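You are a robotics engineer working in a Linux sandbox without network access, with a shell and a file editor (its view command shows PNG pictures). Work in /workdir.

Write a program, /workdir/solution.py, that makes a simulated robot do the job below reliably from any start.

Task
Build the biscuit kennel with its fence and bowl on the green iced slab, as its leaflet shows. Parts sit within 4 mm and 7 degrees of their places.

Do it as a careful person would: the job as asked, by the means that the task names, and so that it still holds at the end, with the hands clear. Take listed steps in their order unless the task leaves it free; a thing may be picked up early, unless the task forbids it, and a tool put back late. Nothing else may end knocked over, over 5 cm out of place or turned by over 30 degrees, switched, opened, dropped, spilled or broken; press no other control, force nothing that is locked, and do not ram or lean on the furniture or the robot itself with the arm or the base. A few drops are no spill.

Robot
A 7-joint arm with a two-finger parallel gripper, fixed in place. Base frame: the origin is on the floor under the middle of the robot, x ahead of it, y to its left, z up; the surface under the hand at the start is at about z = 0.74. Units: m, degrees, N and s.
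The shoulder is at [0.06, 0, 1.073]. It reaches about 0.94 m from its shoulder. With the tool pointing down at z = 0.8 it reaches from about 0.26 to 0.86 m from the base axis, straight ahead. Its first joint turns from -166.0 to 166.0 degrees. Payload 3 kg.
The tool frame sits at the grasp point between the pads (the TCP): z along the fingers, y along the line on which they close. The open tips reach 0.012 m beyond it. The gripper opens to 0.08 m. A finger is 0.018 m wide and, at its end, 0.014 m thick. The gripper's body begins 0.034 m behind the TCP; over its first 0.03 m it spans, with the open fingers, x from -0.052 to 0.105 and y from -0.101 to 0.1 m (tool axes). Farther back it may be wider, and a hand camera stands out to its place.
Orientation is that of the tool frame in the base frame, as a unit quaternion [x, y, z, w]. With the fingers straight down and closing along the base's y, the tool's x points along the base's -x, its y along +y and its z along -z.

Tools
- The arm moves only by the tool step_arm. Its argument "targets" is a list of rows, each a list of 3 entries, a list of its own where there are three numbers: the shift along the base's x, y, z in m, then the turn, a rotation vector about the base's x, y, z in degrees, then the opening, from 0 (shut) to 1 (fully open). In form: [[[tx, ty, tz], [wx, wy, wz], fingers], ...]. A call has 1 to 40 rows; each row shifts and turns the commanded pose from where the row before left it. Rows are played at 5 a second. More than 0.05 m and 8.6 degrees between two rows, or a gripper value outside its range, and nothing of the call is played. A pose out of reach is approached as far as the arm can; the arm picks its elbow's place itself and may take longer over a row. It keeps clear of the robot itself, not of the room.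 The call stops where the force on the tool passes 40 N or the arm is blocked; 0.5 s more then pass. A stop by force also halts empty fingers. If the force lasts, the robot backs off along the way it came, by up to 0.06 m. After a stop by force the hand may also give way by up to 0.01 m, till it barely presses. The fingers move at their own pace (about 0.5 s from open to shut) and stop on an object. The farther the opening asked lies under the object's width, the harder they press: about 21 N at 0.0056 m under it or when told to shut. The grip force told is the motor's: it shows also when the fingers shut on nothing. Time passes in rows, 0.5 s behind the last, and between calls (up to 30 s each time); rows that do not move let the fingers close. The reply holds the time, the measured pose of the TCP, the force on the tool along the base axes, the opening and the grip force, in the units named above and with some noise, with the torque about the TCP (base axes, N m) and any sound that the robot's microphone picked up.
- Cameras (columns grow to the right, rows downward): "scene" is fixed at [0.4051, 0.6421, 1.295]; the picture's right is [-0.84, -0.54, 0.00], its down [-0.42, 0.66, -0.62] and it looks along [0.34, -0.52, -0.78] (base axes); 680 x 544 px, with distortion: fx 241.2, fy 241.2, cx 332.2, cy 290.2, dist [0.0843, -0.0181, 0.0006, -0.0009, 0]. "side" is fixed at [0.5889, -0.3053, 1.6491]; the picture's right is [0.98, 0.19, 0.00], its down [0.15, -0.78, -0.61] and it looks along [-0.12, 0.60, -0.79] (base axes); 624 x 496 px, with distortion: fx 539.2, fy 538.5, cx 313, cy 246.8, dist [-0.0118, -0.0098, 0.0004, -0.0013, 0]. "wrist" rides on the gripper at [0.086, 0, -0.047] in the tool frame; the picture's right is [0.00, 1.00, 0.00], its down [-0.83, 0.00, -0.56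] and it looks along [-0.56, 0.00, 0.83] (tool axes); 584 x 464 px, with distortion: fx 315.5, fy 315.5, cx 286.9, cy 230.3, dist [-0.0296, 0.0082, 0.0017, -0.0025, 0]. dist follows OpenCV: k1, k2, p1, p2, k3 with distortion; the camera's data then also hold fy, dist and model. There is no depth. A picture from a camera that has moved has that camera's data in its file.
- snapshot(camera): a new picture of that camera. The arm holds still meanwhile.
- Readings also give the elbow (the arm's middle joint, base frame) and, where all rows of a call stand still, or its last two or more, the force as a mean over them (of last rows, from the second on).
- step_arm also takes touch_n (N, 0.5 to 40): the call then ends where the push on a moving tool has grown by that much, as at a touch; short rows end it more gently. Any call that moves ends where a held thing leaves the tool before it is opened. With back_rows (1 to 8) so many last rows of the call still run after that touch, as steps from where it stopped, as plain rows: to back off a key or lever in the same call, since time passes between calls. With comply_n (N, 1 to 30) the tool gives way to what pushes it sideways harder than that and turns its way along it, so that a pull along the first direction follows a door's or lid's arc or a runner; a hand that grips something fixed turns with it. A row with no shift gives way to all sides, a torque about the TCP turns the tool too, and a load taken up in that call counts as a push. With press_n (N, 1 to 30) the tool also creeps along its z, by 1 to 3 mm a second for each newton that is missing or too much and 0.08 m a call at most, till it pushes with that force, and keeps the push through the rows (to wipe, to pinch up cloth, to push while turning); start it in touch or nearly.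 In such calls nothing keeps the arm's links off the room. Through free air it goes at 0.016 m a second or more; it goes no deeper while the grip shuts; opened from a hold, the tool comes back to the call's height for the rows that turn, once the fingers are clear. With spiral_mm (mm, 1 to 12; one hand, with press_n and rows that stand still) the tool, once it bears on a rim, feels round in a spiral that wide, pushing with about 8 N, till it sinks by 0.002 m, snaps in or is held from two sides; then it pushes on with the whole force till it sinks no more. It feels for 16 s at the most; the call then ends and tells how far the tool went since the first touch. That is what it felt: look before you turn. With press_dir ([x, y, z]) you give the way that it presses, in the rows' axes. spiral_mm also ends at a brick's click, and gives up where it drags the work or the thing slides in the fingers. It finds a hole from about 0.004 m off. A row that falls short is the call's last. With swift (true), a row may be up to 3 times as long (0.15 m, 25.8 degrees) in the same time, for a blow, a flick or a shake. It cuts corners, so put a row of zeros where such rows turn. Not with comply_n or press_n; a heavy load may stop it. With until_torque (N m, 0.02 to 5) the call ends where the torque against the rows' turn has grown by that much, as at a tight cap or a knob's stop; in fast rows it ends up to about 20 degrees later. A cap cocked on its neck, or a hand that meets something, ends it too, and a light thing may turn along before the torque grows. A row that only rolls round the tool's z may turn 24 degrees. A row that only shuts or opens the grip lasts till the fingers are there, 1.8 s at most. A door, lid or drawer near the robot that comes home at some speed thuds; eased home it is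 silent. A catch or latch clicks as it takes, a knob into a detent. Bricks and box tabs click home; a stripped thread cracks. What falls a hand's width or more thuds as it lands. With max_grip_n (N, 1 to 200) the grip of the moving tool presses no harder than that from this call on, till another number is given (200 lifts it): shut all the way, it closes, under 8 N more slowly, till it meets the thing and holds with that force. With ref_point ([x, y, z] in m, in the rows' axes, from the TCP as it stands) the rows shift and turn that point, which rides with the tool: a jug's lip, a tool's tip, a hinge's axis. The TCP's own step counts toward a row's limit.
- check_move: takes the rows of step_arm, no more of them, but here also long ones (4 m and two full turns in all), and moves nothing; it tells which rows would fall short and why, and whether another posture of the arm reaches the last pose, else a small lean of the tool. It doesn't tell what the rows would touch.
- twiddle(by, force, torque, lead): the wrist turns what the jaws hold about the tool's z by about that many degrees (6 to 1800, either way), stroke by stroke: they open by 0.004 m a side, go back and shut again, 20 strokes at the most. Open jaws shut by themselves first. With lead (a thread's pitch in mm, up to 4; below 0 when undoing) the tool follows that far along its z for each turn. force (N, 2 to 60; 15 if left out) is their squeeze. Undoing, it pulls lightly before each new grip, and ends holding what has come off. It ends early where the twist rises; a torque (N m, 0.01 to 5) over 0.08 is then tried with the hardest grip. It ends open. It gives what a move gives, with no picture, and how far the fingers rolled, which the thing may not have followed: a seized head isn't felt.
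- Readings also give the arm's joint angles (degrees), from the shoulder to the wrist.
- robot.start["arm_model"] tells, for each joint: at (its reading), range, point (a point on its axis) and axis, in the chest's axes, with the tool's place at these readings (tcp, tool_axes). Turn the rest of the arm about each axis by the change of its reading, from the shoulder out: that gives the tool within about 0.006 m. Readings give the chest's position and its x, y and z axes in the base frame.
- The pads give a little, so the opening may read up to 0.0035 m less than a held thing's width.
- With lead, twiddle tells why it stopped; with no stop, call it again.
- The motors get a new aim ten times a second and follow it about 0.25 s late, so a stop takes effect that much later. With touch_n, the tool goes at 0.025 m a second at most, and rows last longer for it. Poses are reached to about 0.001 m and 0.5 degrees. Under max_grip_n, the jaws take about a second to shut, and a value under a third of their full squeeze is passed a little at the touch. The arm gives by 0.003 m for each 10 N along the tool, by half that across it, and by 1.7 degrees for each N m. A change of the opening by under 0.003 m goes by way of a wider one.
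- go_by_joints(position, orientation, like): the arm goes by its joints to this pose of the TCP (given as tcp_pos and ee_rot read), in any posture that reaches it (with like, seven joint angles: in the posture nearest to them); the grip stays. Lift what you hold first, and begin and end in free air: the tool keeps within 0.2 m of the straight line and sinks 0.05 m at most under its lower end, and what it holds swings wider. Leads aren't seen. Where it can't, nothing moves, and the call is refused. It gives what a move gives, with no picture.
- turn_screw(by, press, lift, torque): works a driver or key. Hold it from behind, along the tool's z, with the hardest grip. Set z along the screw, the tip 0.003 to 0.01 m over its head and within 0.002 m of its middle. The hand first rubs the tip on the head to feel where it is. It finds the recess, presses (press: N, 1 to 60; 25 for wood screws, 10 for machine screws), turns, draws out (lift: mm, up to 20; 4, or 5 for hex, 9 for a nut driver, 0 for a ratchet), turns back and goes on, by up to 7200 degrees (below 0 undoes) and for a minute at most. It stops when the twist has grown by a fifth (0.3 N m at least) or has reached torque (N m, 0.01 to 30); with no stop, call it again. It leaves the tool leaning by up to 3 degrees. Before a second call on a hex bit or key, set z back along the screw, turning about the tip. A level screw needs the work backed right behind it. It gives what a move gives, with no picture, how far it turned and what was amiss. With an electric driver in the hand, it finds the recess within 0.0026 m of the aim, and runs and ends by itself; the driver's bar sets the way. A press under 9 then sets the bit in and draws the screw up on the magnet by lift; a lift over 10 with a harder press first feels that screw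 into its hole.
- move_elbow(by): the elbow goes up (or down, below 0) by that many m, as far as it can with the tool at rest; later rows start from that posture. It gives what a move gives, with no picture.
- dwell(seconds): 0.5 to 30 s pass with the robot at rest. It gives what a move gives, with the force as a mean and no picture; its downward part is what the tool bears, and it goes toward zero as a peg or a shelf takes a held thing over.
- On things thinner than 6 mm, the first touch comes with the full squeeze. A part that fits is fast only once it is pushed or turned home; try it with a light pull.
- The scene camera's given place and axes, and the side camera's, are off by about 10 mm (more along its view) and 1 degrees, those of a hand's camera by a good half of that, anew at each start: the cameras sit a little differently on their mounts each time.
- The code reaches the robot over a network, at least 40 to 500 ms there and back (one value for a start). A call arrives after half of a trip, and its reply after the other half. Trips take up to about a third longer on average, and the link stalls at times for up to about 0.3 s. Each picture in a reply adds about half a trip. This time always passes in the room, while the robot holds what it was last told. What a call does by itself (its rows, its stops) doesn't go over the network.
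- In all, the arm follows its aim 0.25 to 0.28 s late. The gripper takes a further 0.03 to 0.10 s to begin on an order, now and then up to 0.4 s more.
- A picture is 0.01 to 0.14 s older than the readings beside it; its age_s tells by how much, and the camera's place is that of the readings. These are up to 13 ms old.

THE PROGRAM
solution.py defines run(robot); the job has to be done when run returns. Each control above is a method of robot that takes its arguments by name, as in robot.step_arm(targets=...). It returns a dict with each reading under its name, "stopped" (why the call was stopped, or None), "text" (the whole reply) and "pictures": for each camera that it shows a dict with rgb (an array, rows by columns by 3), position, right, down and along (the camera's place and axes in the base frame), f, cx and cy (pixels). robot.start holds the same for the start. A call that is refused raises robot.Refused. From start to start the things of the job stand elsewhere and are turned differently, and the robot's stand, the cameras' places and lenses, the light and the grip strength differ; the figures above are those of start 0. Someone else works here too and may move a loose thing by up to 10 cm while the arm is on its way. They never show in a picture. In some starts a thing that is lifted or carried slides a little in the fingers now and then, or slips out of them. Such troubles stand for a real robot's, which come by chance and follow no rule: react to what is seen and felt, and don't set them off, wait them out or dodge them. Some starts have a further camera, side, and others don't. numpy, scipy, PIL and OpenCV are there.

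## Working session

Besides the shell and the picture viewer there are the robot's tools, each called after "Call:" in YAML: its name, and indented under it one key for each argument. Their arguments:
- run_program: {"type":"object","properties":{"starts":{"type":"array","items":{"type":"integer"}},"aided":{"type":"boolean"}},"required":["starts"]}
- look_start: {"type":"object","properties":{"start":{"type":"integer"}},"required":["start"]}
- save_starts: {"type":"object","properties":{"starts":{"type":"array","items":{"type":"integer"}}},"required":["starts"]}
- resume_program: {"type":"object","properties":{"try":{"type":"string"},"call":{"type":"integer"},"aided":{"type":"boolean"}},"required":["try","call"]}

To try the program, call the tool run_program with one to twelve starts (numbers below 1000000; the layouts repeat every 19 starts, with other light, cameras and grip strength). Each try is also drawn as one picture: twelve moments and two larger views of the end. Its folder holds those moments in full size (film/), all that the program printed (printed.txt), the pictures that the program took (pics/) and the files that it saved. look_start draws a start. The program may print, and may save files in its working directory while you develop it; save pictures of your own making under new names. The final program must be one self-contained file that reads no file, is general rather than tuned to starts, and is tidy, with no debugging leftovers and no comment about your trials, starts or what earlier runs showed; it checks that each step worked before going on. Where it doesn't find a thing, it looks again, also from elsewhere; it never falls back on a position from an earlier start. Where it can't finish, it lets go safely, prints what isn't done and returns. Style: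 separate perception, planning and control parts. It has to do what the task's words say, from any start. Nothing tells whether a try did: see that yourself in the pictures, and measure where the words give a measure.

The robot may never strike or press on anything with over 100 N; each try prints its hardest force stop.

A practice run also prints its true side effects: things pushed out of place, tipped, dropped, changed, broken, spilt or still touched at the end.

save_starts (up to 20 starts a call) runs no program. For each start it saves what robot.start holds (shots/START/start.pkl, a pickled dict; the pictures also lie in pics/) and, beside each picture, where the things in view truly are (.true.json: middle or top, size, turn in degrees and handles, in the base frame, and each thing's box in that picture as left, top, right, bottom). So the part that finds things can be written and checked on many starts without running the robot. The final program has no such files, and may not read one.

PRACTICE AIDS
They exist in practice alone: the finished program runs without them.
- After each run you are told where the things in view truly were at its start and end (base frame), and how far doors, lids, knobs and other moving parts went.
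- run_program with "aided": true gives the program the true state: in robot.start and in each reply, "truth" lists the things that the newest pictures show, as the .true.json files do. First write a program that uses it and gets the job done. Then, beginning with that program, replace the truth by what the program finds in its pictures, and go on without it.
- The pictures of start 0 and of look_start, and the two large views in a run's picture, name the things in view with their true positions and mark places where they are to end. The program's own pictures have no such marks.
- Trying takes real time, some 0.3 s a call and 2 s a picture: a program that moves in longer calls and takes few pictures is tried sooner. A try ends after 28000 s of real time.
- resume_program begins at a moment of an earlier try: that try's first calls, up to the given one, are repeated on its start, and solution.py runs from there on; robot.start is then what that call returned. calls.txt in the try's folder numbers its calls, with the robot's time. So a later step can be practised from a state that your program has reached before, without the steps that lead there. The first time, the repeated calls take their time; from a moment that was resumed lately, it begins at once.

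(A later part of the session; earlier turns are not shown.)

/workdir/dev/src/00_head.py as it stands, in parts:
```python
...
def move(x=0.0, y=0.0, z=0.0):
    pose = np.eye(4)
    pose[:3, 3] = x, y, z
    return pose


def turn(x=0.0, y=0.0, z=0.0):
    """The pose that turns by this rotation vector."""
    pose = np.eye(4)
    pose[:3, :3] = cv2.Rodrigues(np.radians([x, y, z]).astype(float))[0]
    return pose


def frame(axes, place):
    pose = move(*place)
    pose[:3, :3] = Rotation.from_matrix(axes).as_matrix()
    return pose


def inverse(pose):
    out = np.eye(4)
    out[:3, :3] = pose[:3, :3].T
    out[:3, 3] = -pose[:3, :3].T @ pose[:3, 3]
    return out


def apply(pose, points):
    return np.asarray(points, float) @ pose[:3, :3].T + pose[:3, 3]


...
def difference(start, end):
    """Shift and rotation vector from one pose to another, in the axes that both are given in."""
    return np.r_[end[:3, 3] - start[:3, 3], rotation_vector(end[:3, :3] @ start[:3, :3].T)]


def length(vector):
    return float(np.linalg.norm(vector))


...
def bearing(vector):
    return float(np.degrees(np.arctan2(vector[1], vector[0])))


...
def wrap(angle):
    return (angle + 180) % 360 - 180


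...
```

Call:
run_program:
  starts: [0]

```text
start 0: the program ran to its end; ended at 386 s after 264 calls; force stops 0; side effects: none; picture: runs/006_start0/film.png
truly, at the start (base frame, m): closed biscuit gable middle [0.419, 0.592, 0.799], turned -45.0 degrees; biscuit doorway gable middle [0.366, 0.539, 0.799], turned -45.0 degrees; biscuit side wall middle [0.313, 0.486, 0.78], turned -45.0 degrees; biscuit side wall middle [0.26, 0.433, 0.78], turned -45.0 degrees; dark biscuit roof middle [0.741, 0.228, 0.761], turned -45.0 degrees; dark biscuit roof middle [0.838, 0.156, 0.761], turned -134.0 degrees; red striped ridge stick middle [0.702, 0.111, 0.763], turned 45.0 degrees; green striped fence post middle [0.384, 0.197, 0.765], turned 127.0 degrees; green striped fence post middle [0.321, 0.281, 0.765], turned -143.0 degrees; green striped fence post middle [0.506, 0.149, 0.774], turned 91.0 degrees; green striped fence post middle [0.441, 0.158, 0.765], turned -148.0 degrees; pink wafer rail middle [0.663, 0.072, 0.76], turned -45.0 degrees; pink wafer rail middle [0.624, 0.033, 0.76], turned -45.0 degrees; little carob bowl middle [0.373, 0.251, 0.758], turned -179.0 degrees; white baking board middle [0.529, 0.32, 0.751], turned -45.0 degrees; iced lawn slab middle [0.568, 0.359, 0.763], turned -45.0 degrees
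truly, at the end (base frame, m): closed biscuit gable middle [0.419, 0.592, 0.799], turned -45.0 degrees; biscuit doorway gable middle [0.366, 0.539, 0.799], turned -45.0 degrees; biscuit side wall middle [0.313, 0.486, 0.78], turned -45.0 degrees; biscuit side wall middle [0.26, 0.433, 0.78], turned -45.0 degrees; dark biscuit roof middle [0.741, 0.228, 0.761], turned -45.0 degrees; dark biscuit roof middle [0.838, 0.156, 0.761], turned -134.0 degrees; red striped ridge stick middle [0.702, 0.111, 0.763], turned 45.0 degrees; green striped fence post middle [0.384, 0.197, 0.765], turned 127.0 degrees; green striped fence post middle [0.321, 0.281, 0.765], turned -143.0 degrees; green striped fence post middle [0.506, 0.149, 0.774], turned 91.0 degrees; green striped fence post middle [0.441, 0.158, 0.765], turned -148.0 degrees; pink wafer rail middle [0.663, 0.072, 0.76], turned -45.0 degrees; pink wafer rail middle [0.624, 0.033, 0.76], turned -45.0 degrees; little carob bowl middle [0.373, 0.251, 0.758], turned -179.0 degrees; iced lawn slab middle [0.568, 0.359, 0.763], turned -45.0 degrees; white baking board middle [0.529, 0.32, 0.751], turned -45.0 degrees
| 1st  0.79  0.22 -0.00 | mean  0.59  0.28 -0.01  0.07 -0.10 -0.03 | sd  0.43  0.46  0.84  0.04  0.02  0.00
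3x1    arr -1.19 -0.34  2.70 | 1st -1.12 -0.27  1.50 | mean -0.06  0.10  0.56  0.09 -0.09 -0.03 | sd  0.53  0.33  0.27  0.05  0.02  0.00
1x3+0  arr  0.22 -0.91  2.50 | 1st  0.57 -0.27  0.40 | mean  0.14  0.03  0.22  0.11 -0.08 -0.03 | sd  0.39  0.29  0.72  0.05  0.02  0.00
.25x8  arr -0.77  0.36  0.30 | 1st -0.49  0.79  0.20 | mean  0.13  0.37  2.27  0.08 -0.09 -0.03 | sd  0.38  0.35  1.15  0.05  0.02  0.00
[[-0.   0.5  0.2  0.1 -0.2  0.6  0.2 -0.2  0.6  0.1  0.9  0.5 -0.5 -0.
   0.3  0.9  0.2 -0.8 -0.4  0.6  0.2  0.5 -0.1 -0.1]
 [-0.3  0.4  0.8  0.4  0.4  0.3  0.4  0.2  0.3  0.3 -0.1 -0.1  0.2  0.2
   0.2  1.1  1.4  0.4  0.6 -0.8  0.6  0.6  0.9 -0.1]
 [ 3.6  3.7  5.   3.4  3.6  3.6  3.8  4.6  4.7  4.8  4.6  3.7  3.8  3.6
   3.7  3.9  3.7  3.7  3.6  3.9  3.5  3.7  3.9  3.8]]
ease rms  0.64  0.70  4.02  0.12  0.08  0.03
flat rms  0.77  1.17  3.47  0.11  0.06  0.05
ease0 rms  0.74  0.72  3.89  0.04  0.11  0.03
1x3    arr -0.45 -2.14  6.00 | 1st -0.03  0.13  4.80 | mean  0.24 -0.28  3.44  0.11 -0.00 -0.08 | sd  0.60  0.47  0.44  0.06  0.06  0.00
.5x4   arr -0.74  0.41  6.40 | 1st  0.68 -0.16  4.00 | mean  0.24 -0.60  3.66  0.11 -0.04 -0.08 | sd  0.49  0.43  0.42  0.00  0.00  0.00
2x3    arr  2.37  1.82  5.80 | 1st  0.89  1.19  2.80 | mean  0.76 -0.39  3.36  0.07  0.04 -0.08 | sd  0.55  0.37  0.69  0.03  0.07  0.00
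5x2    arr -0.60 -2.42  3.70 | 1st  0.18 -1.36  4.00 | mean  1.12 -0.35  3.70  0.10 -0.03 -0.08 | sd  0.57  0.60  0.51  0.02  0.05  0.00
3x1    arr -2.58 -0.58  5.50 | 1st -1.44 -0.58  5.60 | mean  0.45 -0.27  4.41  0.09  0.01 -0.08 | sd  1.00  0.53  0.31  0.03  0.07  0.00
1x3+0  arr -0.31 -1.01  4.20 | 1st  1.17 -0.09  3.60 | mean  0.77 -0.22  3.72  0.11 -0.04 -0.08 | sd  0.38  0.22  0.42  0.00  0.00  0.00
.25x8  arr -2.22  1.05  2.00 | 1st  0.11  0.41  4.70 | mean -0.07 -0.24  6.07  0.11 -0.04 -0.08 | sd  0.53  0.32  1.38  0.00  0.00  0.00
[[ 0.  -0.1 -0.4  0.5  0.  -0.3  0.4  1.   0.7  0.7  0.4  0.   0.3 -0.6
  -0.2 -0.8  0.6 -0.2  0.1  0.3  0.6  0.9  0.   0.5]
 [ 0.2  0.3  0.1  0.1  0.1  0.1 -0.2 -0.4 -0.3 -0.5 -0.5 -0.6 -0.6  0.2
   0.1  0.9 -0.4  1.  -0.1 -0.2 -0.2 -0.2  0.2  0.2]
 [ 8.3  8.5  8.2  8.1  8.   8.   8.   8.9  8.8  7.9  8.   8.   8.   8.
   8.   7.7  8.   7.6  8.3  7.9  8.   8.   7.7  7.7]]
ease rms 30.45 64.05  7.42  0.15  0.05  0.08
flat rms 35.29 72.67  7.90  0.17  0.08  0.07
ease0 rms 35.61 72.18  7.81  0.13  0.04  0.08
```

```bash
cd /workdir; head -14 runs/006_start0/printed.txt
```

```text
1x3    arr -2.04 -1.33  1.20 | 1st  0.22 -1.33 -0.40 | mean -0.01 -0.55  0.10  0.04 -0.11 -0.03 | sd  0.36  0.41  0.42  0.00  0.00  0.00
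.5x4   arr  0.22  0.22 -0.10 | 1st  0.22  0.36  1.00 | mean  0.28 -0.36  0.52  0.04 -0.11 -0.03 | sd  0.52  0.60  0.76  0.00  0.00  0.00
2x3    arr -0.84  0.44  0.70 | 1st  0.08  0.36 -0.70 | mean  0.16 -0.24 -0.32  0.08 -0.09 -0.02 | sd  0.61  0.41  0.43  0.05  0.02  0.03
5x2    arr -0.77 -0.77 -0.90 | 1st  0.79  0.22 -0.00 | mean  0.59  0.28 -0.01  0.07 -0.10 -0.03 | sd  0.43  0.46  0.84  0.04  0.02  0.00
3x1    arr -1.19 -0.34  2.70 | 1st -1.12 -0.27  1.50 | mean -0.06  0.10  0.56  0.09 -0.09 -0.03 | sd  0.53  0.33  0.27  0.05  0.02  0.00
1x3+0  arr  0.22 -0.91  2.50 | 1st  0.57 -0.27  0.40 | mean  0.14  0.03  0.22  0.11 -0.08 -0.03 | sd  0.39  0.29  0.72  0.05  0.02  0.00
.25x8  arr -0.77  0.36  0.30 | 1st -0.49  0.79  0.20 | mean  0.13  0.37  2.27  0.08 -0.09 -0.03 | sd  0.38  0.35  1.15  0.05  0.02  0.00
[[-0.   0.5  0.2  0.1 -0.2  0.6  0.2 -0.2  0.6  0.1  0.9  0.5 -0.5 -0.
   0.3  0.9  0.2 -0.8 -0.4  0.6  0.2  0.5 -0.1 -0.1]
 [-0.3  0.4  0.8  0.4  0.4  0.3  0.4  0.2  0.3  0.3 -0.1 -0.1  0.2  0.2
   0.2  1.1  1.4  0.4  0.6 -0.8  0.6  0.6  0.9 -0.1]
 [ 3.6  3.7  5.   3.4  3.6  3.6  3.8  4.6  4.7  4.8  4.6  3.7  3.8  3.6
   3.7  3.9  3.7  3.7  3.6  3.9  3.5  3.7  3.9  3.8]]
ease rms  0.64  0.70  4.02  0.12  0.08  0.03
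```

```bash
cd /workdir; cat > dev/q1.py <<'E'
import pickle
DOWN=np.diag([-1.,1,-1,1])
def tool(p,h,lean=0): return move(*p)@turn(z=h)@turn(y=lean)@DOWN
class Q:
    def __init__(s,robot):
        s.r=robot; s.take(robot.start); s.aim=s.base.copy(); s.g=80; s.F=np.eye(4); s.n=0
    def take(s,r):
        s.last=r; s.base=frame(Rotation.from_quat(r['ee_rot']).as_matrix(),np.array(r['tcp_pos'])*1000)
    @property
    def pose(s): return inverse(s.F)@s.base
    def go(s,T,step=40,g=None,ease=True,**k):
        if g is not None: s.g=g
        d=difference(s.aim,s.F@T); L=length(d[:3]); n=int(np.ceil(max(L/step,length(d[3:])/7,1)))
        f=list(np.arange(1,n+1)/n)
        if ease and L/n>4: f=f[:-1]+[1-x/L for x in (10,4,1.5) if x<L/n]+[1]
        f=np.r_[0,f]; P=np.round(f[:,None]*d[:3],1)
        rows=[[((P[i+1]-P[i])/1000).round(4).tolist(),(d[3:]*(f[i+1]-f[i])).tolist(),s.g/80] for i in range(len(f)-1)]
        for i in range(0,len(rows),40):
            r=s.r.step_arm(targets=rows[i:i+40],**k); s.take(r)
            extra=[l for l in r['text'].split('\n') if l.split(':')[0] not in('clock','tcp_pos','ee_rot','wrist_force','wrist_torque','opening','grip_force','joint angles','elbow','chest position','chest axes',"joints allow a turn about the tool's z of")]
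            if r['stopped'] or extra: print('    !',r['stopped'],extra)
            if r['stopped'] or length(s.base[:3,3]-(s.F@T)[:3,3])>8 and i+40>=len(rows):
                s.aim=s.base.copy(); return False
        s.aim=s.F@T; return True
    def truth(s,name):
        out=[]
        for t in s.last.get('truth',[]) if not isinstance(s.last.get('truth'),dict) else s.last['truth']['things']:
            if name in t['name']: out.append((apply(inverse(s.F),np.array(t['centre'])*1000),wrap(t['yaw']+45),t['tilt']))
        return out
    def snap(s,cam,name=None):
        r=s.r.snapshot(camera=cam); s.last=dict(s.last,truth=r['truth'])
        if name: pickle.dump(dict(r,tool=s.pose,F=s.F,opening=s.last['opening']),open(f'{name}.pkl','wb'))
    def say(s,tag,name,near):
        c=s.truth(name)
        if c:
            p,y,t=min(c,key=lambda c:length(c[0]-near)); rel=apply(inverse(s.pose),p)
            print(f"  {tag} t={s.last['clock']:.0f} at {p.round(1)} yaw {y} tilt {t} | in tool {rel.round(1)} op {s.last['opening']*1000:.1f} gf {s.last['grip_force']} F {s.last['wrist_force']}")
            return p,y,t
        print('  ',tag,'unseen')
def run(robot):
    q=Q(robot)
    th=robot.start['truth']; th=th['things'] if isinstance(th,dict) else th
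    g=[t for t in th if t['name'].startswith('closed')][0]
    o=np.array(g['centre'][:2])*1000-turn(z=-45)[:2,:2]@[-270,115]; o0=np.array([529.2,319.7]); o=o0+np.round((o-o0)/35.355)*35.355
    q.F=move(o[0],o[1],749.2)@turn(z=-45)
    Z=17.5
    first={n:q.truth(n) for n in('closed','doorway','wall','roof','stick','bowl','post','rail')}
    jobs=[('closed',0),('doorway',0),('wall',0),('wall',1),('roof',0),('roof',1),('stick',0),('bowl',0),('post',0),('post',1),('post',2),('post',3),('rail',0),('rail',1)]
    H=190; q.go(tool([0,0,260],90))
    for j,(n,i) in enumerate(jobs):
        p,y,t=first[n][i]; print(j,n,p.round(),y,t)
        hd={'closed':180,'doorway':180,'wall':180,'roof':y%180+45*0,'stick':180,'bowl':90,'post':90,'rail':180}[n]
        if n=='roof' and hd<10: hd+=180
        if n=='rail' and i==0: hd=0
        q.go(tool([*q.pose[:2,3],H],bearing(-q.pose[:3,0]))); q.go(tool([*(q.pose[:2,3]+p[:2])/2,H],90+(hd-90)/2)); q.go(tool([p[0],p[1],H],hd)); q.snap('wrist',f'o{j}')
        c=q.say('look',n,p)
        if c is None: continue
        if length(c[0]-p)>2: print('  MOVED',(c[0]-p).round())
        p,y,t=c
        if n in('closed','doorway','wall','stick','rail'):
            nom=np.array([270*np.sign(p[0]),min([115,40,-35,-110] if p[0]<0 else [-25,-80,-135],key=lambda v:abs(v-p[1]))])
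            if length(nom-p[:2])<1.8: p[:2]=nom
        base=p[2]-{'closed':50,'doorway':50,'wall':31,'roof':12,'stick':0,'bowl':9.3,'post':25,'rail':4}[n]
        gz={'closed':82,'doorway':82,'wall':54,'roof':19.5,'stick':7.5,'bowl':21,'post':36,'rail':9}[n]
        w={'closed':8,'doorway':8,'wall':8,'roof':18,'stick':12,'bowl':32,'post':14,'rail':22}[n]
        G=tool([p[0],p[1],base+gz],hd)
        q.go(move(z=35)@G,g=w+12); q.go(G,step=6,touch_n=4); q.go(G,g=0); q.go(G)
        q.snap('wrist',f'a{j}'); q.say('grip',n,p)
        q.go(move(z=14)@G,step=4); 
        lift=150+gz if j>1 and j<7 else 110+gz
        if j>=7: lift=150+gz
        q.go(tool([p[0],p[1],lift],hd)); q.say('lift',n,q.pose[:3,3])
        if n=='closed': T=tool([-50,100,Z+gz],180)
        if n=='doorway': T=tool([-50,20,Z+gz],180)
        if n=='wall': T=tool([-50+(40 if i else -40),60,Z+gz],90)
        if n=='roof':
            sg=1 if i else -1
            T=move(-50,60,Z+100)@turn(y=35*sg)@move(x=sg*33.8)@tool([0,0,gz],hd-y if 0<wrap(hd-y) or abs(wrap(hd-y))>170 else 180+hd-y)
        if n=='stick': T=tool([-50,60,Z+108.5+gz],90)
        if n=='bowl': T=tool([64,73,Z+gz],180)
        if n=='post': T=tool([*[(32,-13),(112,-13),(112,35),(112,115)][i],Z+gz],[180,135,135,135][i])
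        if n=='rail': T=tool([72,-13,Z+34+gz],180) if i else tool([112,75,Z+34+gz],90)
        up={'closed':12,'doorway':12,'wall':80,'roof':16,'stick':8,'bowl':10,'post':15,'rail':20}[n]
        A=T.copy(); A[2,3]=lift
        q.go(tool([*(q.pose[:2,3]+T[:2,3])/2,lift],(hd+bearing(-T[:3,0])%360)/2)); q.go(A); q.go(move(z=up)@T)
        q.snap('wrist',f'b{j}'); q.say('over',n,q.pose[:3,3])
        if q.last['opening']<0.003:
            q.snap('scene',f'd{j}'); print('  DROPPED',q.truth(n)); q.go(A); continue
        z=up
        while z>-2:
            z-=6; ok=q.go(move(z=max(z,-2))@T,step=1.5,touch_n=6,ease=False)
            f=inverse(q.F)[:3,:3]@q.last['wrist_force']
            if length(f)>3 or not ok: print('    ',(q.pose-T)[:3,3].round(1),f.round(1))
            if not ok: break
        q.say('down',n,q.pose[:3,3])
        q.go(inverse(q.F)@q.aim,g=w+8); q.go(inverse(q.F)@q.aim@move(z=-25),step=6); q.snap('wrist',f'c{j}'); q.say('done',n,T[:3,3])
        A=q.pose; A[2,3]=H; q.go(A)
    q.go(tool([0,-40,200],90),g=80); q.snap('wrist','end')
E
cat dev/src/00_head.py dev/q1.py > solution.py
```

```text
(no output)
```

Call:
run_program:
  starts: [0]
  aided: true

```text
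start 0: the program ran to its end; ended at 479 s after 316 calls; force stops 1, the hardest at 40 N; side effects: none; picture: runs/007_start0/film.png
truly, at the start (base frame, m): closed biscuit gable middle [0.419, 0.592, 0.799], turned -45.0 degrees; biscuit doorway gable middle [0.366, 0.539, 0.799], turned -45.0 degrees; biscuit side wall middle [0.313, 0.486, 0.78], turned -45.0 degrees; biscuit side wall middle [0.26, 0.433, 0.78], turned -45.0 degrees; dark biscuit roof middle [0.741, 0.228, 0.761], turned -45.0 degrees; dark biscuit roof middle [0.838, 0.156, 0.761], turned -134.0 degrees; red striped ridge stick middle [0.702, 0.111, 0.763], turned 45.0 degrees; green striped fence post middle [0.384, 0.197, 0.765], turned 127.0 degrees; green striped fence post middle [0.321, 0.281, 0.765], turned -143.0 degrees; green striped fence post middle [0.506, 0.149, 0.774], turned 91.0 degrees; green striped fence post middle [0.441, 0.158, 0.765], turned -148.0 degrees; pink wafer rail middle [0.663, 0.072, 0.76], turned -45.0 degrees; pink wafer rail middle [0.624, 0.033, 0.76], turned -45.0 degrees; little carob bowl middle [0.373, 0.251, 0.758], turned -179.0 degrees; white baking board middle [0.529, 0.32, 0.751], turned -45.0 degrees; iced lawn slab middle [0.568, 0.359, 0.763], turned -45.0 degrees
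truly, at the end (base frame, m): closed biscuit gable middle [0.565, 0.426, 0.817], turned -45.0 degrees; biscuit doorway gable middle [0.508, 0.37, 0.817], turned -45.0 degrees; biscuit side wall middle [0.508, 0.426, 0.798], turned -135.0 degrees; biscuit side wall middle [0.26, 0.433, 0.78], turned -45.0 degrees; dark biscuit roof middle [0.513, 0.426, 0.857], turned -45.0 degrees; dark biscuit roof middle [0.564, 0.368, 0.858], turned -51.0 degrees; red striped ridge stick middle [0.539, 0.396, 0.872], turned -170.0 degrees; green striped fence post middle [0.543, 0.288, 0.792], turned -144.0 degrees; green striped fence post middle [0.598, 0.232, 0.792], turned -99.0 degrees; green striped fence post middle [0.633, 0.266, 0.792], turned 137.0 degrees; green striped fence post middle [0.69, 0.322, 0.792], turned -103.0 degrees; pink wafer rail middle [0.661, 0.293, 0.805], turned 45.0 degrees; pink wafer rail middle [0.57, 0.261, 0.805], turned -45.0 degrees; little carob bowl middle [0.625, 0.327, 0.776], turned -88.0 degrees; white baking board middle [0.529, 0.32, 0.751], turned -45.0 degrees; iced lawn slab middle [0.568, 0.359, 0.763], turned -45.0 degrees
1, the hardest at 40 N']
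    ! None ['stops so far: 1, the hardest at 40 N']
    ! None ['stops so far: 1, the hardest at 40 N']
    ! None ['stops so far: 1, the hardest at 40 N']
  down t=436 at [112.1  74.3  55.8] yaw 90.0 tilt 0 | in tool [ 0.2 -0.5  4.8] op 20.5 gf 20.7 F [-0.4, -0.1, 2.3]
    ! None ['mean force: [-0.27, -0.09, 0.81]', 'stops so far: 1, the hardest at 40 N']
    ! None ['stops so far: 1, the hardest at 40 N']
  done t=439 at [112.1  74.3  55.8] yaw 90.0 tilt 0 | in tool [ 1.1  0.6 29.2] op 29.5 gf 0.1 F [0.4, -0.2, 0.9]
    ! None ['stops so far: 1, the hardest at 40 N']
13 rail [ 270. -136.   11.] 0.0 0
    ! None ['stops so far: 1, the hardest at 40 N']
    ! None ['stops so far: 1, the hardest at 40 N']
    ! None ['stops so far: 1, the hardest at 40 N']
  look t=448 at [ 269.8 -135.7   10.8] yaw 0.0 tilt 0 | in tool [  1.4  -1.3 177.7] op 29.5 gf 0.0 F [1.2, 0.2, -0.6]
    ! None ['stops so far: 1, the hardest at 40 N']
    ! None ['stops so far: 1, the hardest at 40 N']
    ! None ['mean force: [0.11, 0.09, 0.15]', 'stops so far: 1, the hardest at 40 N']
    ! None ['mean force: [-0.38, -0.28, 0.31]', 'stops so far: 1, the hardest at 40 N']
  grip t=454 at [ 269.8 -135.7   10.8] yaw 0.0 tilt 0 | in tool [-0.5  0.1  4.4] op 20.9 gf 20.8 F [0.0, 0.2, -0.7]
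    ! None ['stops so far: 1, the hardest at 40 N']
    ! None ['stops so far: 1, the hardest at 40 N']
  lift t=458 at [ 268.3 -135.7  154.8] yaw 0.0 tilt 0 | in tool [0.  0.3 4.4] op 20.8 gf 21.5 F [1.1, 1.0, 0.1]
    ! None ['stops so far: 1, the hardest at 40 N']
    ! None ['stops so far: 1, the hardest at 40 N']
    ! None ['stops so far: 1, the hardest at 40 N']
  over t=464 at [ 71.8 -15.5  76.8] yaw 0.0 tilt 0 | in tool [-0.1  0.1  4.5] op 20.8 gf 21.3 F [0.3, 0.0, -0.7]
    ! None ['stops so far: 1, the hardest at 40 N']
    ! None ['stops so far: 1, the hardest at 40 N']
    ! None ['stops so far: 1, the hardest at 40 N']
    ! None ['stops so far: 1, the hardest at 40 N']
     [-1.1  0.9 -0.7] [0.3 0.1 3.1]
  down t=469 at [ 70.4 -12.7  55.8] yaw 0.0 tilt 0 | in tool [-0.6  0.6  4. ] op 20.8 gf 20.9 F [0.3, -0.1, 3.1]
    ! None ['mean force: [-0.46, -0.25, 0.55]', 'stops so far: 1, the hardest at 40 N']
    ! None ['stops so far: 1, the hardest at 40 N']
  done t=472 at [ 70.4 -12.7  55.8] yaw 0.0 tilt 0 | in tool [-1.6 -1.2 27.1] op 29.7 gf 0.0 F [0.2, 0.6, 0.3]
    ! None ['stops so far: 1, the hardest at 40 N']
    ! None ['stops so far: 1, the hardest at 40 N']
```

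```bash
cd /workdir; cut -c1-200 runs/007_start0/printed.txt
```

```text
0 closed [-270.  115.   50.] 0.0 0
  look t=10 at [-270.5  114.6   49.8] yaw 0.0 tilt 0 | in tool [  1.2  -1.3 140.3] op 80.0 gf 0.0 F [-0.3, -0.3, -0.7]
    ! None ['mean force: [0.51, 0.05, 0.3]']
    ! None ['mean force: [-0.03, 0.15, -0.01]']
  grip t=16 at [-270.5  114.6   49.8] yaw 0.0 tilt 0 | in tool [-0.4 -0.5 32.4] op 7.6 gf 21.3 F [-0.1, 0.7, -0.2]
  lift t=20 at [-269.8  115.3  158.8] yaw 0.0 tilt 0 | in tool [-0.2 -0.7 32.7] op 7.6 gf 21.2 F [-0.8, 0.5, -0.8]
  over t=25 at [-50.6  99.8  78.8] yaw 0.0 tilt 0 | in tool [-0.2  0.4 32.5] op 7.6 gf 20.8 F [0.5, -0.2, -0.9]
     [-0.3 -0.3  0.6] [-1.8 -0.1  2.9]
  down t=30 at [-50.6  99.8  67.8] yaw 0.0 tilt 0 | in tool [-0.2  0.  32.3] op 7.6 gf 20.4 F [-1.3, 1.2, 2.9]
    ! None ['mean force: [-0.11, -0.02, 0.11]']
  done t=34 at [-50.6  99.8  67.8] yaw 0.0 tilt 0 | in tool [-0.6  0.4 55.6] op 16.5 gf 0.2 F [0.9, 0.1, 0.6]
1 doorway [-270.   40.   50.] 0.0 0
  look t=42 at [-270.5   39.7   49.8] yaw 0.0 tilt 0 | in tool [  0.5   0.5 140.7] op 16.5 gf 0.1 F [-0.1, -0.1, -0.4]
    ! None ['mean force: [-0.22, -0.04, -0.17]']
    ! None ['mean force: [0.04, -0.03, 0.13]']
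  grip t=48 at [-270.5   39.7   49.8] yaw 0.0 tilt 0 | in tool [ 0.4  0.  32.7] op 7.6 gf 21.3 F [-0.8, -0.2, 0.8]
  lift t=52 at [-269.8   39.   158.8] yaw 0.0 tilt 0 | in tool [ 0.2 -0.1 32.7] op 7.6 gf 21.2 F [0.3, -0.2, -1.4]
  over t=57 at [-49.9  19.9  78.8] yaw 0.0 tilt 0 | in tool [ 1.   0.4 32.3] op 7.5 gf 21.2 F [-0.3, -0.8, -0.9]
    ! stopped in row 2: the force on the tool changed by as much as was asked; the commanded pose now lies on the row's line, as far along as the tool got ["stopped in row 2: the force on the tool cha
     [-0.3 -0.4  0.7] [0.1 0.8 1.5]
  down t=62 at [-49.9  19.9  67.8] yaw 0.0 tilt 0 | in tool [ 0.4 -0.3 32.4] op 7.5 gf 21.1 F [0.6, 0.5, 1.5]
    ! None ['mean force: [-0.19, -0.07, -0.05]']
  done t=66 at [-49.1  19.2  67.8] yaw 0.0 tilt 0 | in tool [ 1.   0.2 58.4] op 16.5 gf 0.0 F [0.4, -0.5, 0.3]
2 wall [-270.  -35.   31.] 0.0 0
  look t=74 at [-270.5  -35.3   30.8] yaw 0.0 tilt 0 | in tool [ 1.000e-01 -5.000e-01  1.578e+02] op 16.5 gf 0.0 F [0.2, -0.2, 0.0]
    ! None ['mean force: [-0.12, 0.02, 0.1]']
    ! None ['mean force: [-0.46, -0.03, 0.24]']
  grip t=81 at [-269.8  -34.6   30.8] yaw 0.0 tilt 1 | in tool [ 0.7  0.4 23.4] op 7.3 gf 20.9 F [-0.1, -0.2, 0.1]
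  lift t=85 at [-269.8  -34.6  180.8] yaw 0.0 tilt 0 | in tool [ 0.4  0.  23.5] op 7.3 gf 20.5 F [0.6, 0.2, 0.2]
  over t=92 at [-90.2  58.8 127.8] yaw -90.0 tilt 0 | in tool [ 0.5 -0.1 23.5] op 7.3 gf 20.8 F [0.3, -0.1, 0.3]
     [0.5 0.7 0.6] [0.8 1.4 3. ]
  down t=113 at [-89.4  60.9  48.8] yaw -90.0 tilt 0 | in tool [-0.1 -0.1 23.3] op 7.3 gf 21.1 F [1.6, 0.4, 3.0]
    ! None ['mean force: [0.27, 0.13, 0.88]']
  done t=116 at [-89.4  60.9  48.8] yaw -90.0 tilt 0 | in tool [-0.5  0.6 45.5] op 16.1 gf 0.0 F [0.4, 0.2, 0.3]
3 wall [-270. -110.   31.] 0.0 0
  look t=124 at [-270.5 -110.2   30.8] yaw 0.0 tilt 0 | in tool [-3.000e-01 -1.000e-01  1.586e+02] op 16.1 gf 0.0 F [0.5, -0.3, 0.2]
    ! None ['mean force: [-0.1, 0.12, 0.32]']
    ! None ['mean force: [0.13, -0.03, 0.09]']
  grip t=130 at [-269.8 -110.9   30.8] yaw 0.0 tilt 0 | in tool [-0.2  0.  23.2] op 7.2 gf 20.6 F [-0.7, -0.3, 0.4]
    ! stopped in row 7: the held thing left the tool; the commanded pose is now the measured one ['stopped in row 7: the held thing left the tool; the commanded pose is now the measured one']
  lift t=134 at [-270.5 -110.2   30.8] yaw 0.0 tilt 0 | in tool [  0.2   0.7 170.9] op 0.1 gf 14.9 F [-0.7, -0.2, 0.1]
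  over t=141 at [-89.4  60.9  48.8] yaw -90.0 tilt 0 | in tool [  0.3  79.5 103.4] op 0.1 gf 14.8 F [0.0, -0.1, 0.3]
  DROPPED [(array([-89.44900782,  60.88189386,  48.8       ]), -90.0, 0), (array([-270.4683438 , -110.23794719,   30.8       ]), 0.0, 0)]
4 roof [215.  85.  12.] 0.0 0
  look t=150 at [214.6  84.9  11.8] yaw 0.0 tilt 0 | in tool [ -0.3  -0.  178.2] op 0.1 gf 15.2 F [0.0, -0.3, 0.2]
    ! None ['mean force: [-0.15, 0.08, 0.12]']
    ! None ['mean force: [-0.63, -0.24, -0.05]']
  grip t=157 at [214.6  84.9  11.8] yaw 0.0 tilt 0 | in tool [ 0.1 -0.1  7.5] op 16.9 gf 21.2 F [0.5, -0.6, -0.6]
  lift t=161 at [213.9  84.2 160.8] yaw 0.0 tilt 0 | in tool [-0.1  0.2  7.2] op 16.9 gf 21.1 F [-0.6, 0.2, -0.9]
  over t=167 at [-85.9  60.2 124.8] yaw 0.0 tilt 35 | in tool [ 0.4 -0.3  7.3] op 16.9 gf 20.7 F [0.1, 0.2, 0.3]
  down t=171 at [-85.9  61.6 106.8] yaw 0.0 tilt 35 | in tool [0.2 0.1 7.6] op 16.9 gf 20.9 F [0.1, 0.7, 1.2]
    ! None ['mean force: [-0.75, 0.67, 2.4]']
  done t=174 at [-85.2  63.7 107.8] yaw 0.0 tilt 35 | in tool [ 0.8 -2.8 30.3] op 25.9 gf 0.0 F [0.9, -0.3, -0.3]
5 roof [334. 103.  12.] -89.0 0
  look t=184 at [334.1 102.6  11.8] yaw -89.0 tilt 0 | in tool [  0.3  -1.  178. ] op 25.9 gf 0.0 F [0.3, -0.7, 1.1]
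    ! stopped in row 1: the force on the tool passed its limit at 40 N (the readings are from after the stop); the commanded pose is now the measured one ['mean force: [-0.32, -0.32, 3.77]', 'stops so
    ! None ['stops so far: 1, the hardest at 40 N']
  grip t=191 at [334.8 103.3  11.8] yaw -89.0 tilt 0 | in tool [-0.6  0.4  7.3] op 16.9 gf 20.9 F [0.4, 0.1, -0.1]
    ! None ['stops so far: 1, the hardest at 40 N']
    ! None ['stops so far: 1, the hardest at 40 N']
  lift t=195 at [334.8 103.3 158.8] yaw -91.0 tilt 0 | in tool [-0.4  0.9 10.4] op 16.4 gf 21.0 F [-0.5, 0.2, -0.2]
    ! None ['stops so far: 1, the hardest at 40 N']
    ! None ['stops so far: 1, the hardest at 40 N']
    ! None ['stops so far: 1, the hardest at 40 N']
  over t=202 at [-17.3  58.1 122.8] yaw -3.0 tilt 35 | in tool [-1.1  1.1 10. ] op 16.4 gf 21.2 F [-0.2, -1.1, -0.3]
    ! None ['stops so far: 1, the hardest at 40 N']
    ! None ['stops so far: 1, the hardest at 40 N']
    ! stopped in row 4: the force on the tool changed by as much as was asked; the commanded pose now lies on the row's line, as far along as the tool got ['stops so far: 1, the hardest at 40 N', "sto
     [1.5 0.2 1.8] [ 0.8 -0.8  1.7]
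  down t=207 at [-15.9  59.5 107.8] yaw -3.0 tilt 35 | in tool [-0.5  0.7 10.2] op 16.4 gf 21.0 F [0.0, -1.2, 1.7]
    ! None ['mean force: [0.01, -0.24, 0.32]', 'stops so far: 1, the hardest at 40 N']
    ! None ['stops so far: 1, the hardest at 40 N']
  done t=210 at [-13.8  58.8 107.8] yaw 0.0 tilt 35 | in tool [ 0.9  1.5 32.8] op 26.4 gf 0.0 F [0.7, 0.4, 0.2]
    ! None ['stops so far: 1, the hardest at 40 N']
6 stick [270. -25.  14.] 90.0 90
    ! None ['stops so far: 1, the hardest at 40 N']
    ! None ['stops so far: 1, the hardest at 40 N']
    ! None ['stops so far: 1, the hardest at 40 N']
  look t=219 at [269.8 -25.4  13.8] yaw 90.0 tilt 90 | in tool [  1.6  -0.4 175.7] op 26.4 gf 0.0 F [0.3, -0.3, -0.2]
    ! None ['stops so far: 1, the hardest at 40 N']
    ! None ['stops so far: 1, the hardest at 40 N']
    ! None ['mean force: [-0.15, 0.24, -0.36]', 'stops so far: 1, the hardest at 40 N']
    ! None ['mean force: [0.18, -0.12, 0.32]', 'stops so far: 1, the hardest at 40 N']
  grip t=226 at [269.8 -25.4  13.8] yaw 90.0 tilt 90 | in tool [ 1.1 -0.1  7.4] op 10.9 gf 21.1 F [-0.3, 0.4, -0.1]
    ! None ['stops so far: 1, the hardest at 40 N']
    ! None ['stops so far: 1, the hardest at 40 N']
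  lift t=230 at [271.2 -25.4 148.8] yaw 90.0 tilt 90 | in tool [1.4 0.4 7.8] op 10.9 gf 20.5 F [-0.2, -0.4, -0.4]
    ! None ['stops so far: 1, the hardest at 40 N']
    ! None ['stops so far: 1, the hardest at 40 N']
    ! None ['stops so far: 1, the hardest at 40 N']
  over t=237 at [-51.3  59.5 133.8] yaw 0.0 tilt 90 | in tool [ 1.4 -0.4  6.9] op 10.9 gf 21.3 F [-0.1, 0.6, 0.4]
    ! None ['stops so far: 1, the hardest at 40 N']
    ! None ['stops so far: 1, the hardest at 40 N']
     [-1.2  0.5 -0.2] [-1.1  0.1  5. ]
  down t=240 at [-51.3  59.5 125.8] yaw 1.0 tilt 90 | in tool [1.1 0.1 7.5] op 10.9 gf 20.9 F [-0.7, 0.9, 5.0]
    ! None ['mean force: [0.22, -0.02, 0.74]', 'stops so far: 1, the hardest at 40 N']
    ! None ['stops so far: 1, the hardest at 40 N']
  done t=243 at [-49.9  59.5 123.8] yaw 0.0 tilt 90 | in tool [-0.5 -1.6 31.2] op 20.1 gf 0.0 F [-0.5, -0.1, -0.2]
    ! None ['stops so far: 1, the hardest at 40 N']
7 bowl [ -62. -159.    9.] -134.0 0
    ! None ['stops so far: 1, the hardest at 40 N']
    ! None ['stops so far: 1, the hardest at 40 N']
    ! None ['stops so far: 1, the hardest at 40 N']
  look t=250 at [ -61.9 -159.     8.8] yaw -134.0 tilt 0 | in tool [ 7.000e-01 -1.000e-01  1.809e+02] op 20.1 gf 0.1 F [0.3, -0.2, 0.3]
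    ! None ['stops so far: 1, the hardest at 40 N']
    ! None ['stops so far: 1, the hardest at 40 N']
    ! None ['mean force: [0.04, 0.07, 0.49]', 'stops so far: 1, the hardest at 40 N']
    ! None ['mean force: [0.14, -0.12, 0.0]', 'stops so far: 1, the hardest at 40 N']
  grip t=256 at [ -64.  -159.7    9.8] yaw -133.0 tilt 0 | in tool [ 0.5  0.3 10.4] op 30.6 gf 20.6 F [-0.4, -0.1, -0.1]
    ! None ['stops so far: 1, the hardest at 40 N']
    ! None ['stops so far: 1, the hardest at 40 N']
  lift t=260 at [ -62.6 -159.7  159.8] yaw -133.0 tilt 0 | in tool [ 0.3  0.  10.6] op 30.6 gf 20.8 F [-0.8, -0.6, -0.3]
    ! None ['stops so far: 1, the hardest at 40 N']
    ! None ['stops so far: 1, the hardest at 40 N']
    ! None ['stops so far: 1, the hardest at 40 N']
  over t=268 at [62.6 72.9 36.8] yaw -43.0 tilt 0 | in tool [ 0.  -0.5 10.9] op 30.6 gf 21.1 F [0.6, 0.2, -0.6]
    ! None ['stops so far: 1, the hardest at 40 N']
    ! stopped in row 4: the force on the tool changed by as much as was asked; the commanded pose now lies on the row's line, as far along as the tool got ['stops so far: 1, the hardest at 40 N', "sto
     [-1.1 -0.4 -0.4] [-0.8  0.   1.4]
  down t=271 at [62.6 72.9 26.8] yaw -43.0 tilt 0 | in tool [-0.3 -0.3 11.3] op 30.6 gf 21.3 F [-0.6, 0.6, 1.4]
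    ! None ['mean force: [0.1, -0.2, 0.07]', 'stops so far: 1, the hardest at 40 N']
    ! None ['stops so far: 1, the hardest at 40 N']
  done t=274 at [63.3 72.2 26.8] yaw -43.0 tilt 0 | in tool [ 0.3  1.2 35.1] op 39.8 gf 0.0 F [-0.3, 0.8, -0.1]
    ! None ['stops so far: 1, the hardest at 40 N']
8 post [ -16. -189.   16.] 172.0 0
    ! None ['stops so far: 1, the hardest at 40 N']
    ! None ['stops so far: 1, the hardest at 40 N']
    ! None ['stops so far: 1, the hardest at 40 N']
  look t=283 at [ -15.9 -189.4   15.8] yaw 172.0 tilt 0 | in tool [ -2.1   0.9 173. ] op 39.8 gf 0.0 F [0.0, -0.1, -0.6]
    ! None ['stops so far: 1, the hardest at 40 N']
    ! None ['stops so far: 1, the hardest at 40 N']
    ! None ['mean force: [-0.02, 0.23, 0.15]', 'stops so far: 1, the hardest at 40 N']
    ! None ['mean force: [0.21, 0.21, 0.52]', 'stops so far: 1, the hardest at 40 N']
  grip t=290 at [ -16.6 -188.7   15.8] yaw 171.0 tilt 0 | in tool [-1.1 -0.2 10.6] op 13.1 gf 20.8 F [-0.1, -0.3, -0.1]
    ! None ['stops so far: 1, the hardest at 40 N']
    ! None ['stops so far: 1, the hardest at 40 N']
  lift t=294 at [ -15.2 -188.7  175.8] yaw 171.0 tilt 0 | in tool [-1.1 -0.2 10.1] op 13.1 gf 21.0 F [-0.2, 0.3, -0.2]
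    ! None ['stops so far: 1, the hardest at 40 N']
    ! None ['stops so far: 1, the hardest at 40 N']
    ! None ['stops so far: 1, the hardest at 40 N']
  over t=301 at [ 32.2 -14.1  57.8] yaw -99.0 tilt 0 | in tool [-0.1  0.2 10.3] op 13.1 gf 20.9 F [-0.1, -0.2, -0.3]
    ! None ['stops so far: 1, the hardest at 40 N']
    ! None ['stops so far: 1, the hardest at 40 N']
    ! stopped in row 4: the force on the tool changed by as much as was asked; the commanded pose now lies on the row's line, as far along as the tool got ['stops so far: 1, the hardest at 40 N', "sto
     [0.6 0.5 1.8] [0.7 0.4 0.9]
  down t=306 at [ 32.2 -12.7  44.8] yaw -99.0 tilt 0 | in tool [-0.4  0.2 10.5] op 13.1 gf 21.4 F [0.8, -0.2, 0.9]
    ! None ['mean force: [0.62, -0.52, 1.25]', 'stops so far: 1, the hardest at 40 N']
    ! None ['stops so far: 1, the hardest at 40 N']
  done t=309 at [ 32.2 -12.7  42.8] yaw -99.0 tilt 0 | in tool [ 0.  -1.8 37.1] op 22.1 gf 0.1 F [0.4, 0.1, -0.3]
    ! None ['stops so far: 1, the hardest at 40 N']
9 post [-120. -175.   16.] -98.0 0
    ! None ['stops so far: 1, the hardest at 40 N']
    ! None ['stops so far: 1, the hardest at 40 N']
    ! None ['stops so far: 1, the hardest at 40 N']
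  look t=317 at [-119.9 -174.6   15.8] yaw -98.0 tilt 0 | in tool [ -0.7  -2.7 173.8] op 22.1 gf 0.2 F [0.9, -0.4, 0.6]
    ! None ['stops so far: 1, the hardest at 40 N']
    ! None ['stops so far: 1, the hardest at 40 N']
    ! None ['mean force: [0.02, -0.14, 0.04]', 'stops so far: 1, the hardest at 40 N']
    ! None ['mean force: [-0.1, 0.37, 0.02]', 'stops so far: 1, the hardest at 40 N']
  grip t=324 at [-119.9 -174.6   15.8] yaw -99.0 tilt 1 | in tool [-0.8 -0.1 11.1] op 13.0 gf 21.1 F [0.3, -0.2, 0.5]
    ! None ['stops so far: 1, the hardest at 40 N']
    ! None ['stops so far: 1, the hardest at 40 N']
  lift t=328 at [-119.9 -174.6  173.8] yaw -99.0 tilt 1 | in tool [-1.  -0.  10.6] op 13.0 gf 20.8 F [0.2, 0.3, -0.8]
    ! None ['stops so far: 1, the hardest at 40 N']
    ! None ['stops so far: 1, the hardest at 40 N']
    ! None ['stops so far: 1, the hardest at 40 N']
  over t=334 at [112.1 -13.4  57.8] yaw -54.0 tilt 0 | in tool [-1.  -0.1 11.4] op 13.0 gf 20.7 F [0.2, -0.8, -0.3]
    ! None ['stops so far: 1, the hardest at 40 N']
    ! None ['stops so far: 1, the hardest at 40 N']
    ! stopped in row 4: the force on the tool changed by as much as was asked; the commanded pose now lies on the row's line, as far along as the tool got ['stops so far: 1, the hardest at 40 N', "sto
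     [-0.8 -0.6  0.3] [ 1.  -0.7  0.9]
  down t=339 at [110.7 -13.4  42.8] yaw -54.0 tilt 0 | in tool [-0.7  0.1 11. ] op 13.0 gf 21.6 F [0.2, -1.2, 0.9]
    ! None ['mean force: [-0.16, 0.02, -0.01]', 'stops so far: 1, the hardest at 40 N']
    ! None ['stops so far: 1, the hardest at 40 N']
  done t=342 at [110.7 -13.4  42.8] yaw -54.0 tilt 0 | in tool [-1.  -0.1 35.6] op 22.2 gf 0.0 F [0.5, -0.8, -0.1]
    ! None ['stops so far: 1, the hardest at 40 N']
10 post [ 104. -137.   25.] 136.0 0
    ! None ['stops so far: 1, the hardest at 40 N']
    ! None ['stops so far: 1, the hardest at 40 N']
    ! None ['stops so far: 1, the hardest at 40 N']
  look t=349 at [ 104.3 -137.1   24.8] yaw 136.0 tilt 0 | in tool [ -0.9   1.6 164.6] op 22.2 gf 0.0 F [0.0, 0.1, -0.3]
    ! None ['stops so far: 1, the hardest at 40 N']
    ! None ['stops so far: 1, the hardest at 40 N']
    ! None ['mean force: [0.22, 0.15, -0.1]', 'stops so far: 1, the hardest at 40 N']
    ! None ['mean force: [0.44, 0.01, 0.41]', 'stops so far: 1, the hardest at 40 N']
  grip t=355 at [ 104.3 -137.1   24.8] yaw 137.0 tilt 0 | in tool [-0.3 -0.  10. ] op 12.8 gf 20.8 F [0.4, 0.8, 0.5]
    ! None ['stops so far: 1, the hardest at 40 N']
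    ! None ['stops so far: 1, the hardest at 40 N']
  lift t=359 at [ 104.3 -138.5  176.8] yaw 137.0 tilt 0 | in tool [ 0.2 -0.   9.3] op 12.8 gf 21.5 F [0.3, -0.5, 0.2]
    ! None ['stops so far: 1, the hardest at 40 N']
    ! None ['stops so far: 1, the hardest at 40 N']
    ! None ['stops so far: 1, the hardest at 40 N']
  over t=365 at [112.8  35.4  56.8] yaw -178.0 tilt 0 | in tool [-0.5 -0.4 10.3] op 12.8 gf 21.2 F [0.4, 0.8, 0.8]
    ! None ['stops so far: 1, the hardest at 40 N']
    ! stopped in row 4: the force on the tool changed by as much as was asked; the commanded pose now lies on the row's line, as far along as the tool got ['stops so far: 1, the hardest at 40 N', "sto
     [0.1 0.2 7.4] [-0.8  0.1  1.4]
  down t=368 at [112.1  34.7  51.8] yaw -178.0 tilt 0 | in tool [0.3 0.4 9.1] op 12.8 gf 20.8 F [-0.5, 0.7, 1.4]
    ! None ['mean force: [-0.31, 0.04, 0.38]', 'stops so far: 1, the hardest at 40 N']
    ! None ['stops so far: 1, the hardest at 40 N']
  done t=371 at [110.7  34.7  42.8] yaw -178.0 tilt 0 | in tool [-0.7  0.9 43.1] op 21.8 gf 0.1 F [0.1, 0.1, -0.7]
    ! None ['stops so far: 1, the hardest at 40 N']
11 post [  52. -177.   16.] -103.0 0
    ! None ['stops so far: 1, the hardest at 40 N']
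    ! None ['stops so far: 1, the hardest at 40 N']
    ! None ['stops so far: 1, the hardest at 40 N']
  look t=379 at [  52.  -176.7   15.8] yaw -103.0 tilt 0 | in tool [ -0.3   1.5 173.7] op 21.8 gf 0.1 F [-0.1, -0.1, 0.8]
    ! None ['stops so far: 1, the hardest at 40 N']
    ! None ['stops so far: 1, the hardest at 40 N']
    ! None ['mean force: [-0.18, -0.13, -0.02]', 'stops so far: 1, the hardest at 40 N']
    ! None ['mean force: [0.15, -0.32, -0.16]', 'stops so far: 1, the hardest at 40 N']
  grip t=386 at [  51.3 -176.    15.8] yaw -103.0 tilt 0 | in tool [-0.7  0.2 11.5] op 13.2 gf 21.1 F [-0.2, -0.1, 0.2]
    ! None ['stops so far: 1, the hardest at 40 N']
    ! None ['stops so far: 1, the hardest at 40 N']
  lift t=390 at [  52.  -176.7  173.8] yaw -103.0 tilt 0 | in tool [-0.5 -0.5 11.3] op 13.2 gf 21.0 F [-0.5, 0.0, 1.0]
    ! None ['stops so far: 1, the hardest at 40 N']
    ! None ['stops so far: 1, the hardest at 40 N']
    ! None ['stops so far: 1, the hardest at 40 N']
  over t=396 at [112.1 113.9  55.8] yaw -58.0 tilt 0 | in tool [-0.9  0.4 11.4] op 13.2 gf 21.1 F [-0.1, -0.3, -0.8]
    ! None ['stops so far: 1, the hardest at 40 N']
    ! None ['stops so far: 1, the hardest at 40 N']
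    ! stopped in row 4: the force on the tool changed by as much as was asked; the commanded pose now lies on the row's line, as far along as the tool got ['stops so far: 1, the hardest at 40 N', "sto
     [0.4 0.4 1. ] [-0.3 -0.1  1. ]
  down t=400 at [112.1 115.3  42.8] yaw -58.0 tilt 0 | in tool [-0.2  0.3 11.7] op 13.2 gf 21.1 F [-0.3, 0.1, 1.0]
    ! None ['mean force: [-0.16, -0.07, 0.29]', 'stops so far: 1, the hardest at 40 N']
    ! None ['stops so far: 1, the hardest at 40 N']
  done t=404 at [112.1 115.3  42.8] yaw -58.0 tilt 0 | in tool [-0.9  0.3 36.3] op 22.0 gf 0.0 F [0.5, -0.1, 0.3]
    ! None ['stops so far: 1, the hardest at 40 N']
12 rail [270. -81.  11.] 0.0 0
    ! None ['stops so far: 1, the hardest at 40 N']
    ! None ['stops so far: 1, the hardest at 40 N']
    ! None ['stops so far: 1, the hardest at 40 N']
  look t=413 at [269.8 -80.5  10.8] yaw 0.0 tilt 0 | in tool [ -0.7   0.8 178.1] op 22.0 gf 0.0 F [-0.3, 1.4, 0.2]
    ! None ['stops so far: 1, the hardest at 40 N']
    ! None ['stops so far: 1, the hardest at 40 N']
    ! None ['mean force: [0.19, 0.16, 0.14]', 'stops so far: 1, the hardest at 40 N']
    ! None ['mean force: [-0.11, -0.06, -0.01]', 'stops so far: 1, the hardest at 40 N']
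  grip t=420 at [269.8 -80.5  10.8] yaw 0.0 tilt 0 | in tool [ 0.3 -0.3  4.8] op 20.5 gf 20.9 F [0.3, -0.2, 0.2]
    ! None ['stops so far: 1, the hardest at 40 N']
    ! None ['stops so far: 1, the hardest at 40 N']
  lift t=423 at [269.1 -79.8 153.8] yaw 0.0 tilt 0 | in tool [ 0.6 -0.1  5.2] op 20.5 gf 20.9 F [-0.6, -0.5, 0.9]
    ! None ['stops so far: 1, the hardest at 40 N']
    ! None ['stops so far: 1, the hardest at 40 N']
    ! None ['stops so far: 1, the hardest at 40 N']
  over t=430 at [111.4  75.   74.8] yaw 90.0 tilt 0 | in tool [0.5 0.1 4.4] op 20.5 gf 20.7 F [0.3, -0.3, 0.2]
    ! None ['stops so far: 1, the hardest at 40 N']
    ! None ['stops so far: 1, the hardest at 40 N']
    ! None ['stops so far: 1, the hardest at 40 N']
    ! None ['stops so far: 1, the hardest at 40 N']
  down t=436 at [112.1  74.3  55.8] yaw 90.0 tilt 0 | in tool [ 0.2 -0.5  4.8] op 20.5 gf 20.7 F [-0.4, -0.1, 2.3]
    ! None ['mean force: [-0.27, -0.09, 0.81]', 'stops so far: 1, the hardest at 40 N']
    ! None ['stops so far: 1, the hardest at 40 N']
  done t=439 at [112.1  74.3  55.8] yaw 90.0 tilt 0 | in tool [ 1.1  0.6 29.2] op 29.5 gf 0.1 F [0.4, -0.2, 0.9]
    ! None ['stops so far: 1, the hardest at 40 N']
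13 rail [ 270. -136.   11.] 0.0 0
    ! None ['stops so far: 1, the hardest at 40 N']
    ! None ['stops so far: 1, the hardest at 40 N']
    ! None ['stops so far: 1, the hardest at 40 N']
  look t=448 at [ 269.8 -135.7   10.8] yaw 0.0 tilt 0 | in tool [  1.4  -1.3 177.7] op 29.5 gf 0.0 F [1.2, 0.2, -0.6]
    ! None ['stops so far: 1, the hardest at 40 N']
    ! None ['stops so far: 1, the hardest at 40 N']
    ! None ['mean force: [0.11, 0.09, 0.15]', 'stops so far: 1, the hardest at 40 N']
    ! None ['mean force: [-0.38, -0.28, 0.31]', 'stops so far: 1, the hardest at 40 N']
  grip t=454 at [ 269.8 -135.7   10.8] yaw 0.0 tilt 0 | in tool [-0.5  0.1  4.4] op 20.9 gf 20.8 F [0.0, 0.2, -0.7]
    ! None ['stops so far: 1, the hardest at 40 N']
    ! None ['stops so far: 1, the hardest at 40 N']
  lift t=458 at [ 268.3 -135.7  154.8] yaw 0.0 tilt 0 | in tool [0.  0.3 4.4] op 20.8 gf 21.5 F [1.1, 1.0, 0.1]
    ! None ['stops so far: 1, the hardest at 40 N']
    ! None ['stops so far: 1, the hardest at 40 N']
    ! None ['stops so far: 1, the hardest at 40 N']
  over t=464 at [ 71.8 -15.5  76.8] yaw 0.0 tilt 0 | in tool [-0.1  0.1  4.5] op 20.8 gf 21.3 F [0.3, 0.0, -0.7]
    ! None ['stops so far: 1, the hardest at 40 N']
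    ! None ['stops so far: 1, the hardest at 40 N']
    ! None ['stops so far: 1, the hardest at 40 N']
    ! None ['stops so far: 1, the hardest at 40 N']
     [-1.1  0.9 -0.7] [0.3 0.1 3.1]
  down t=469 at [ 70.4 -12.7  55.8] yaw 0.0 tilt 0 | in tool [-0.6  0.6  4. ] op 20.8 gf 20.9 F [0.3, -0.1, 3.1]
    ! None ['mean force: [-0.46, -0.25, 0.55]', 'stops so far: 1, the hardest at 40 N']
    ! None ['stops so far: 1, the hardest at 40 N']
  done t=472 at [ 70.4 -12.7  55.8] yaw 0.0 tilt 0 | in tool [-1.6 -1.2 27.1] op 29.7 gf 0.0 F [0.2, 0.6, 0.3]
    ! None ['stops so far: 1, the hardest at 40 N']
    ! None ['stops so far: 1, the hardest at 40 N']
```

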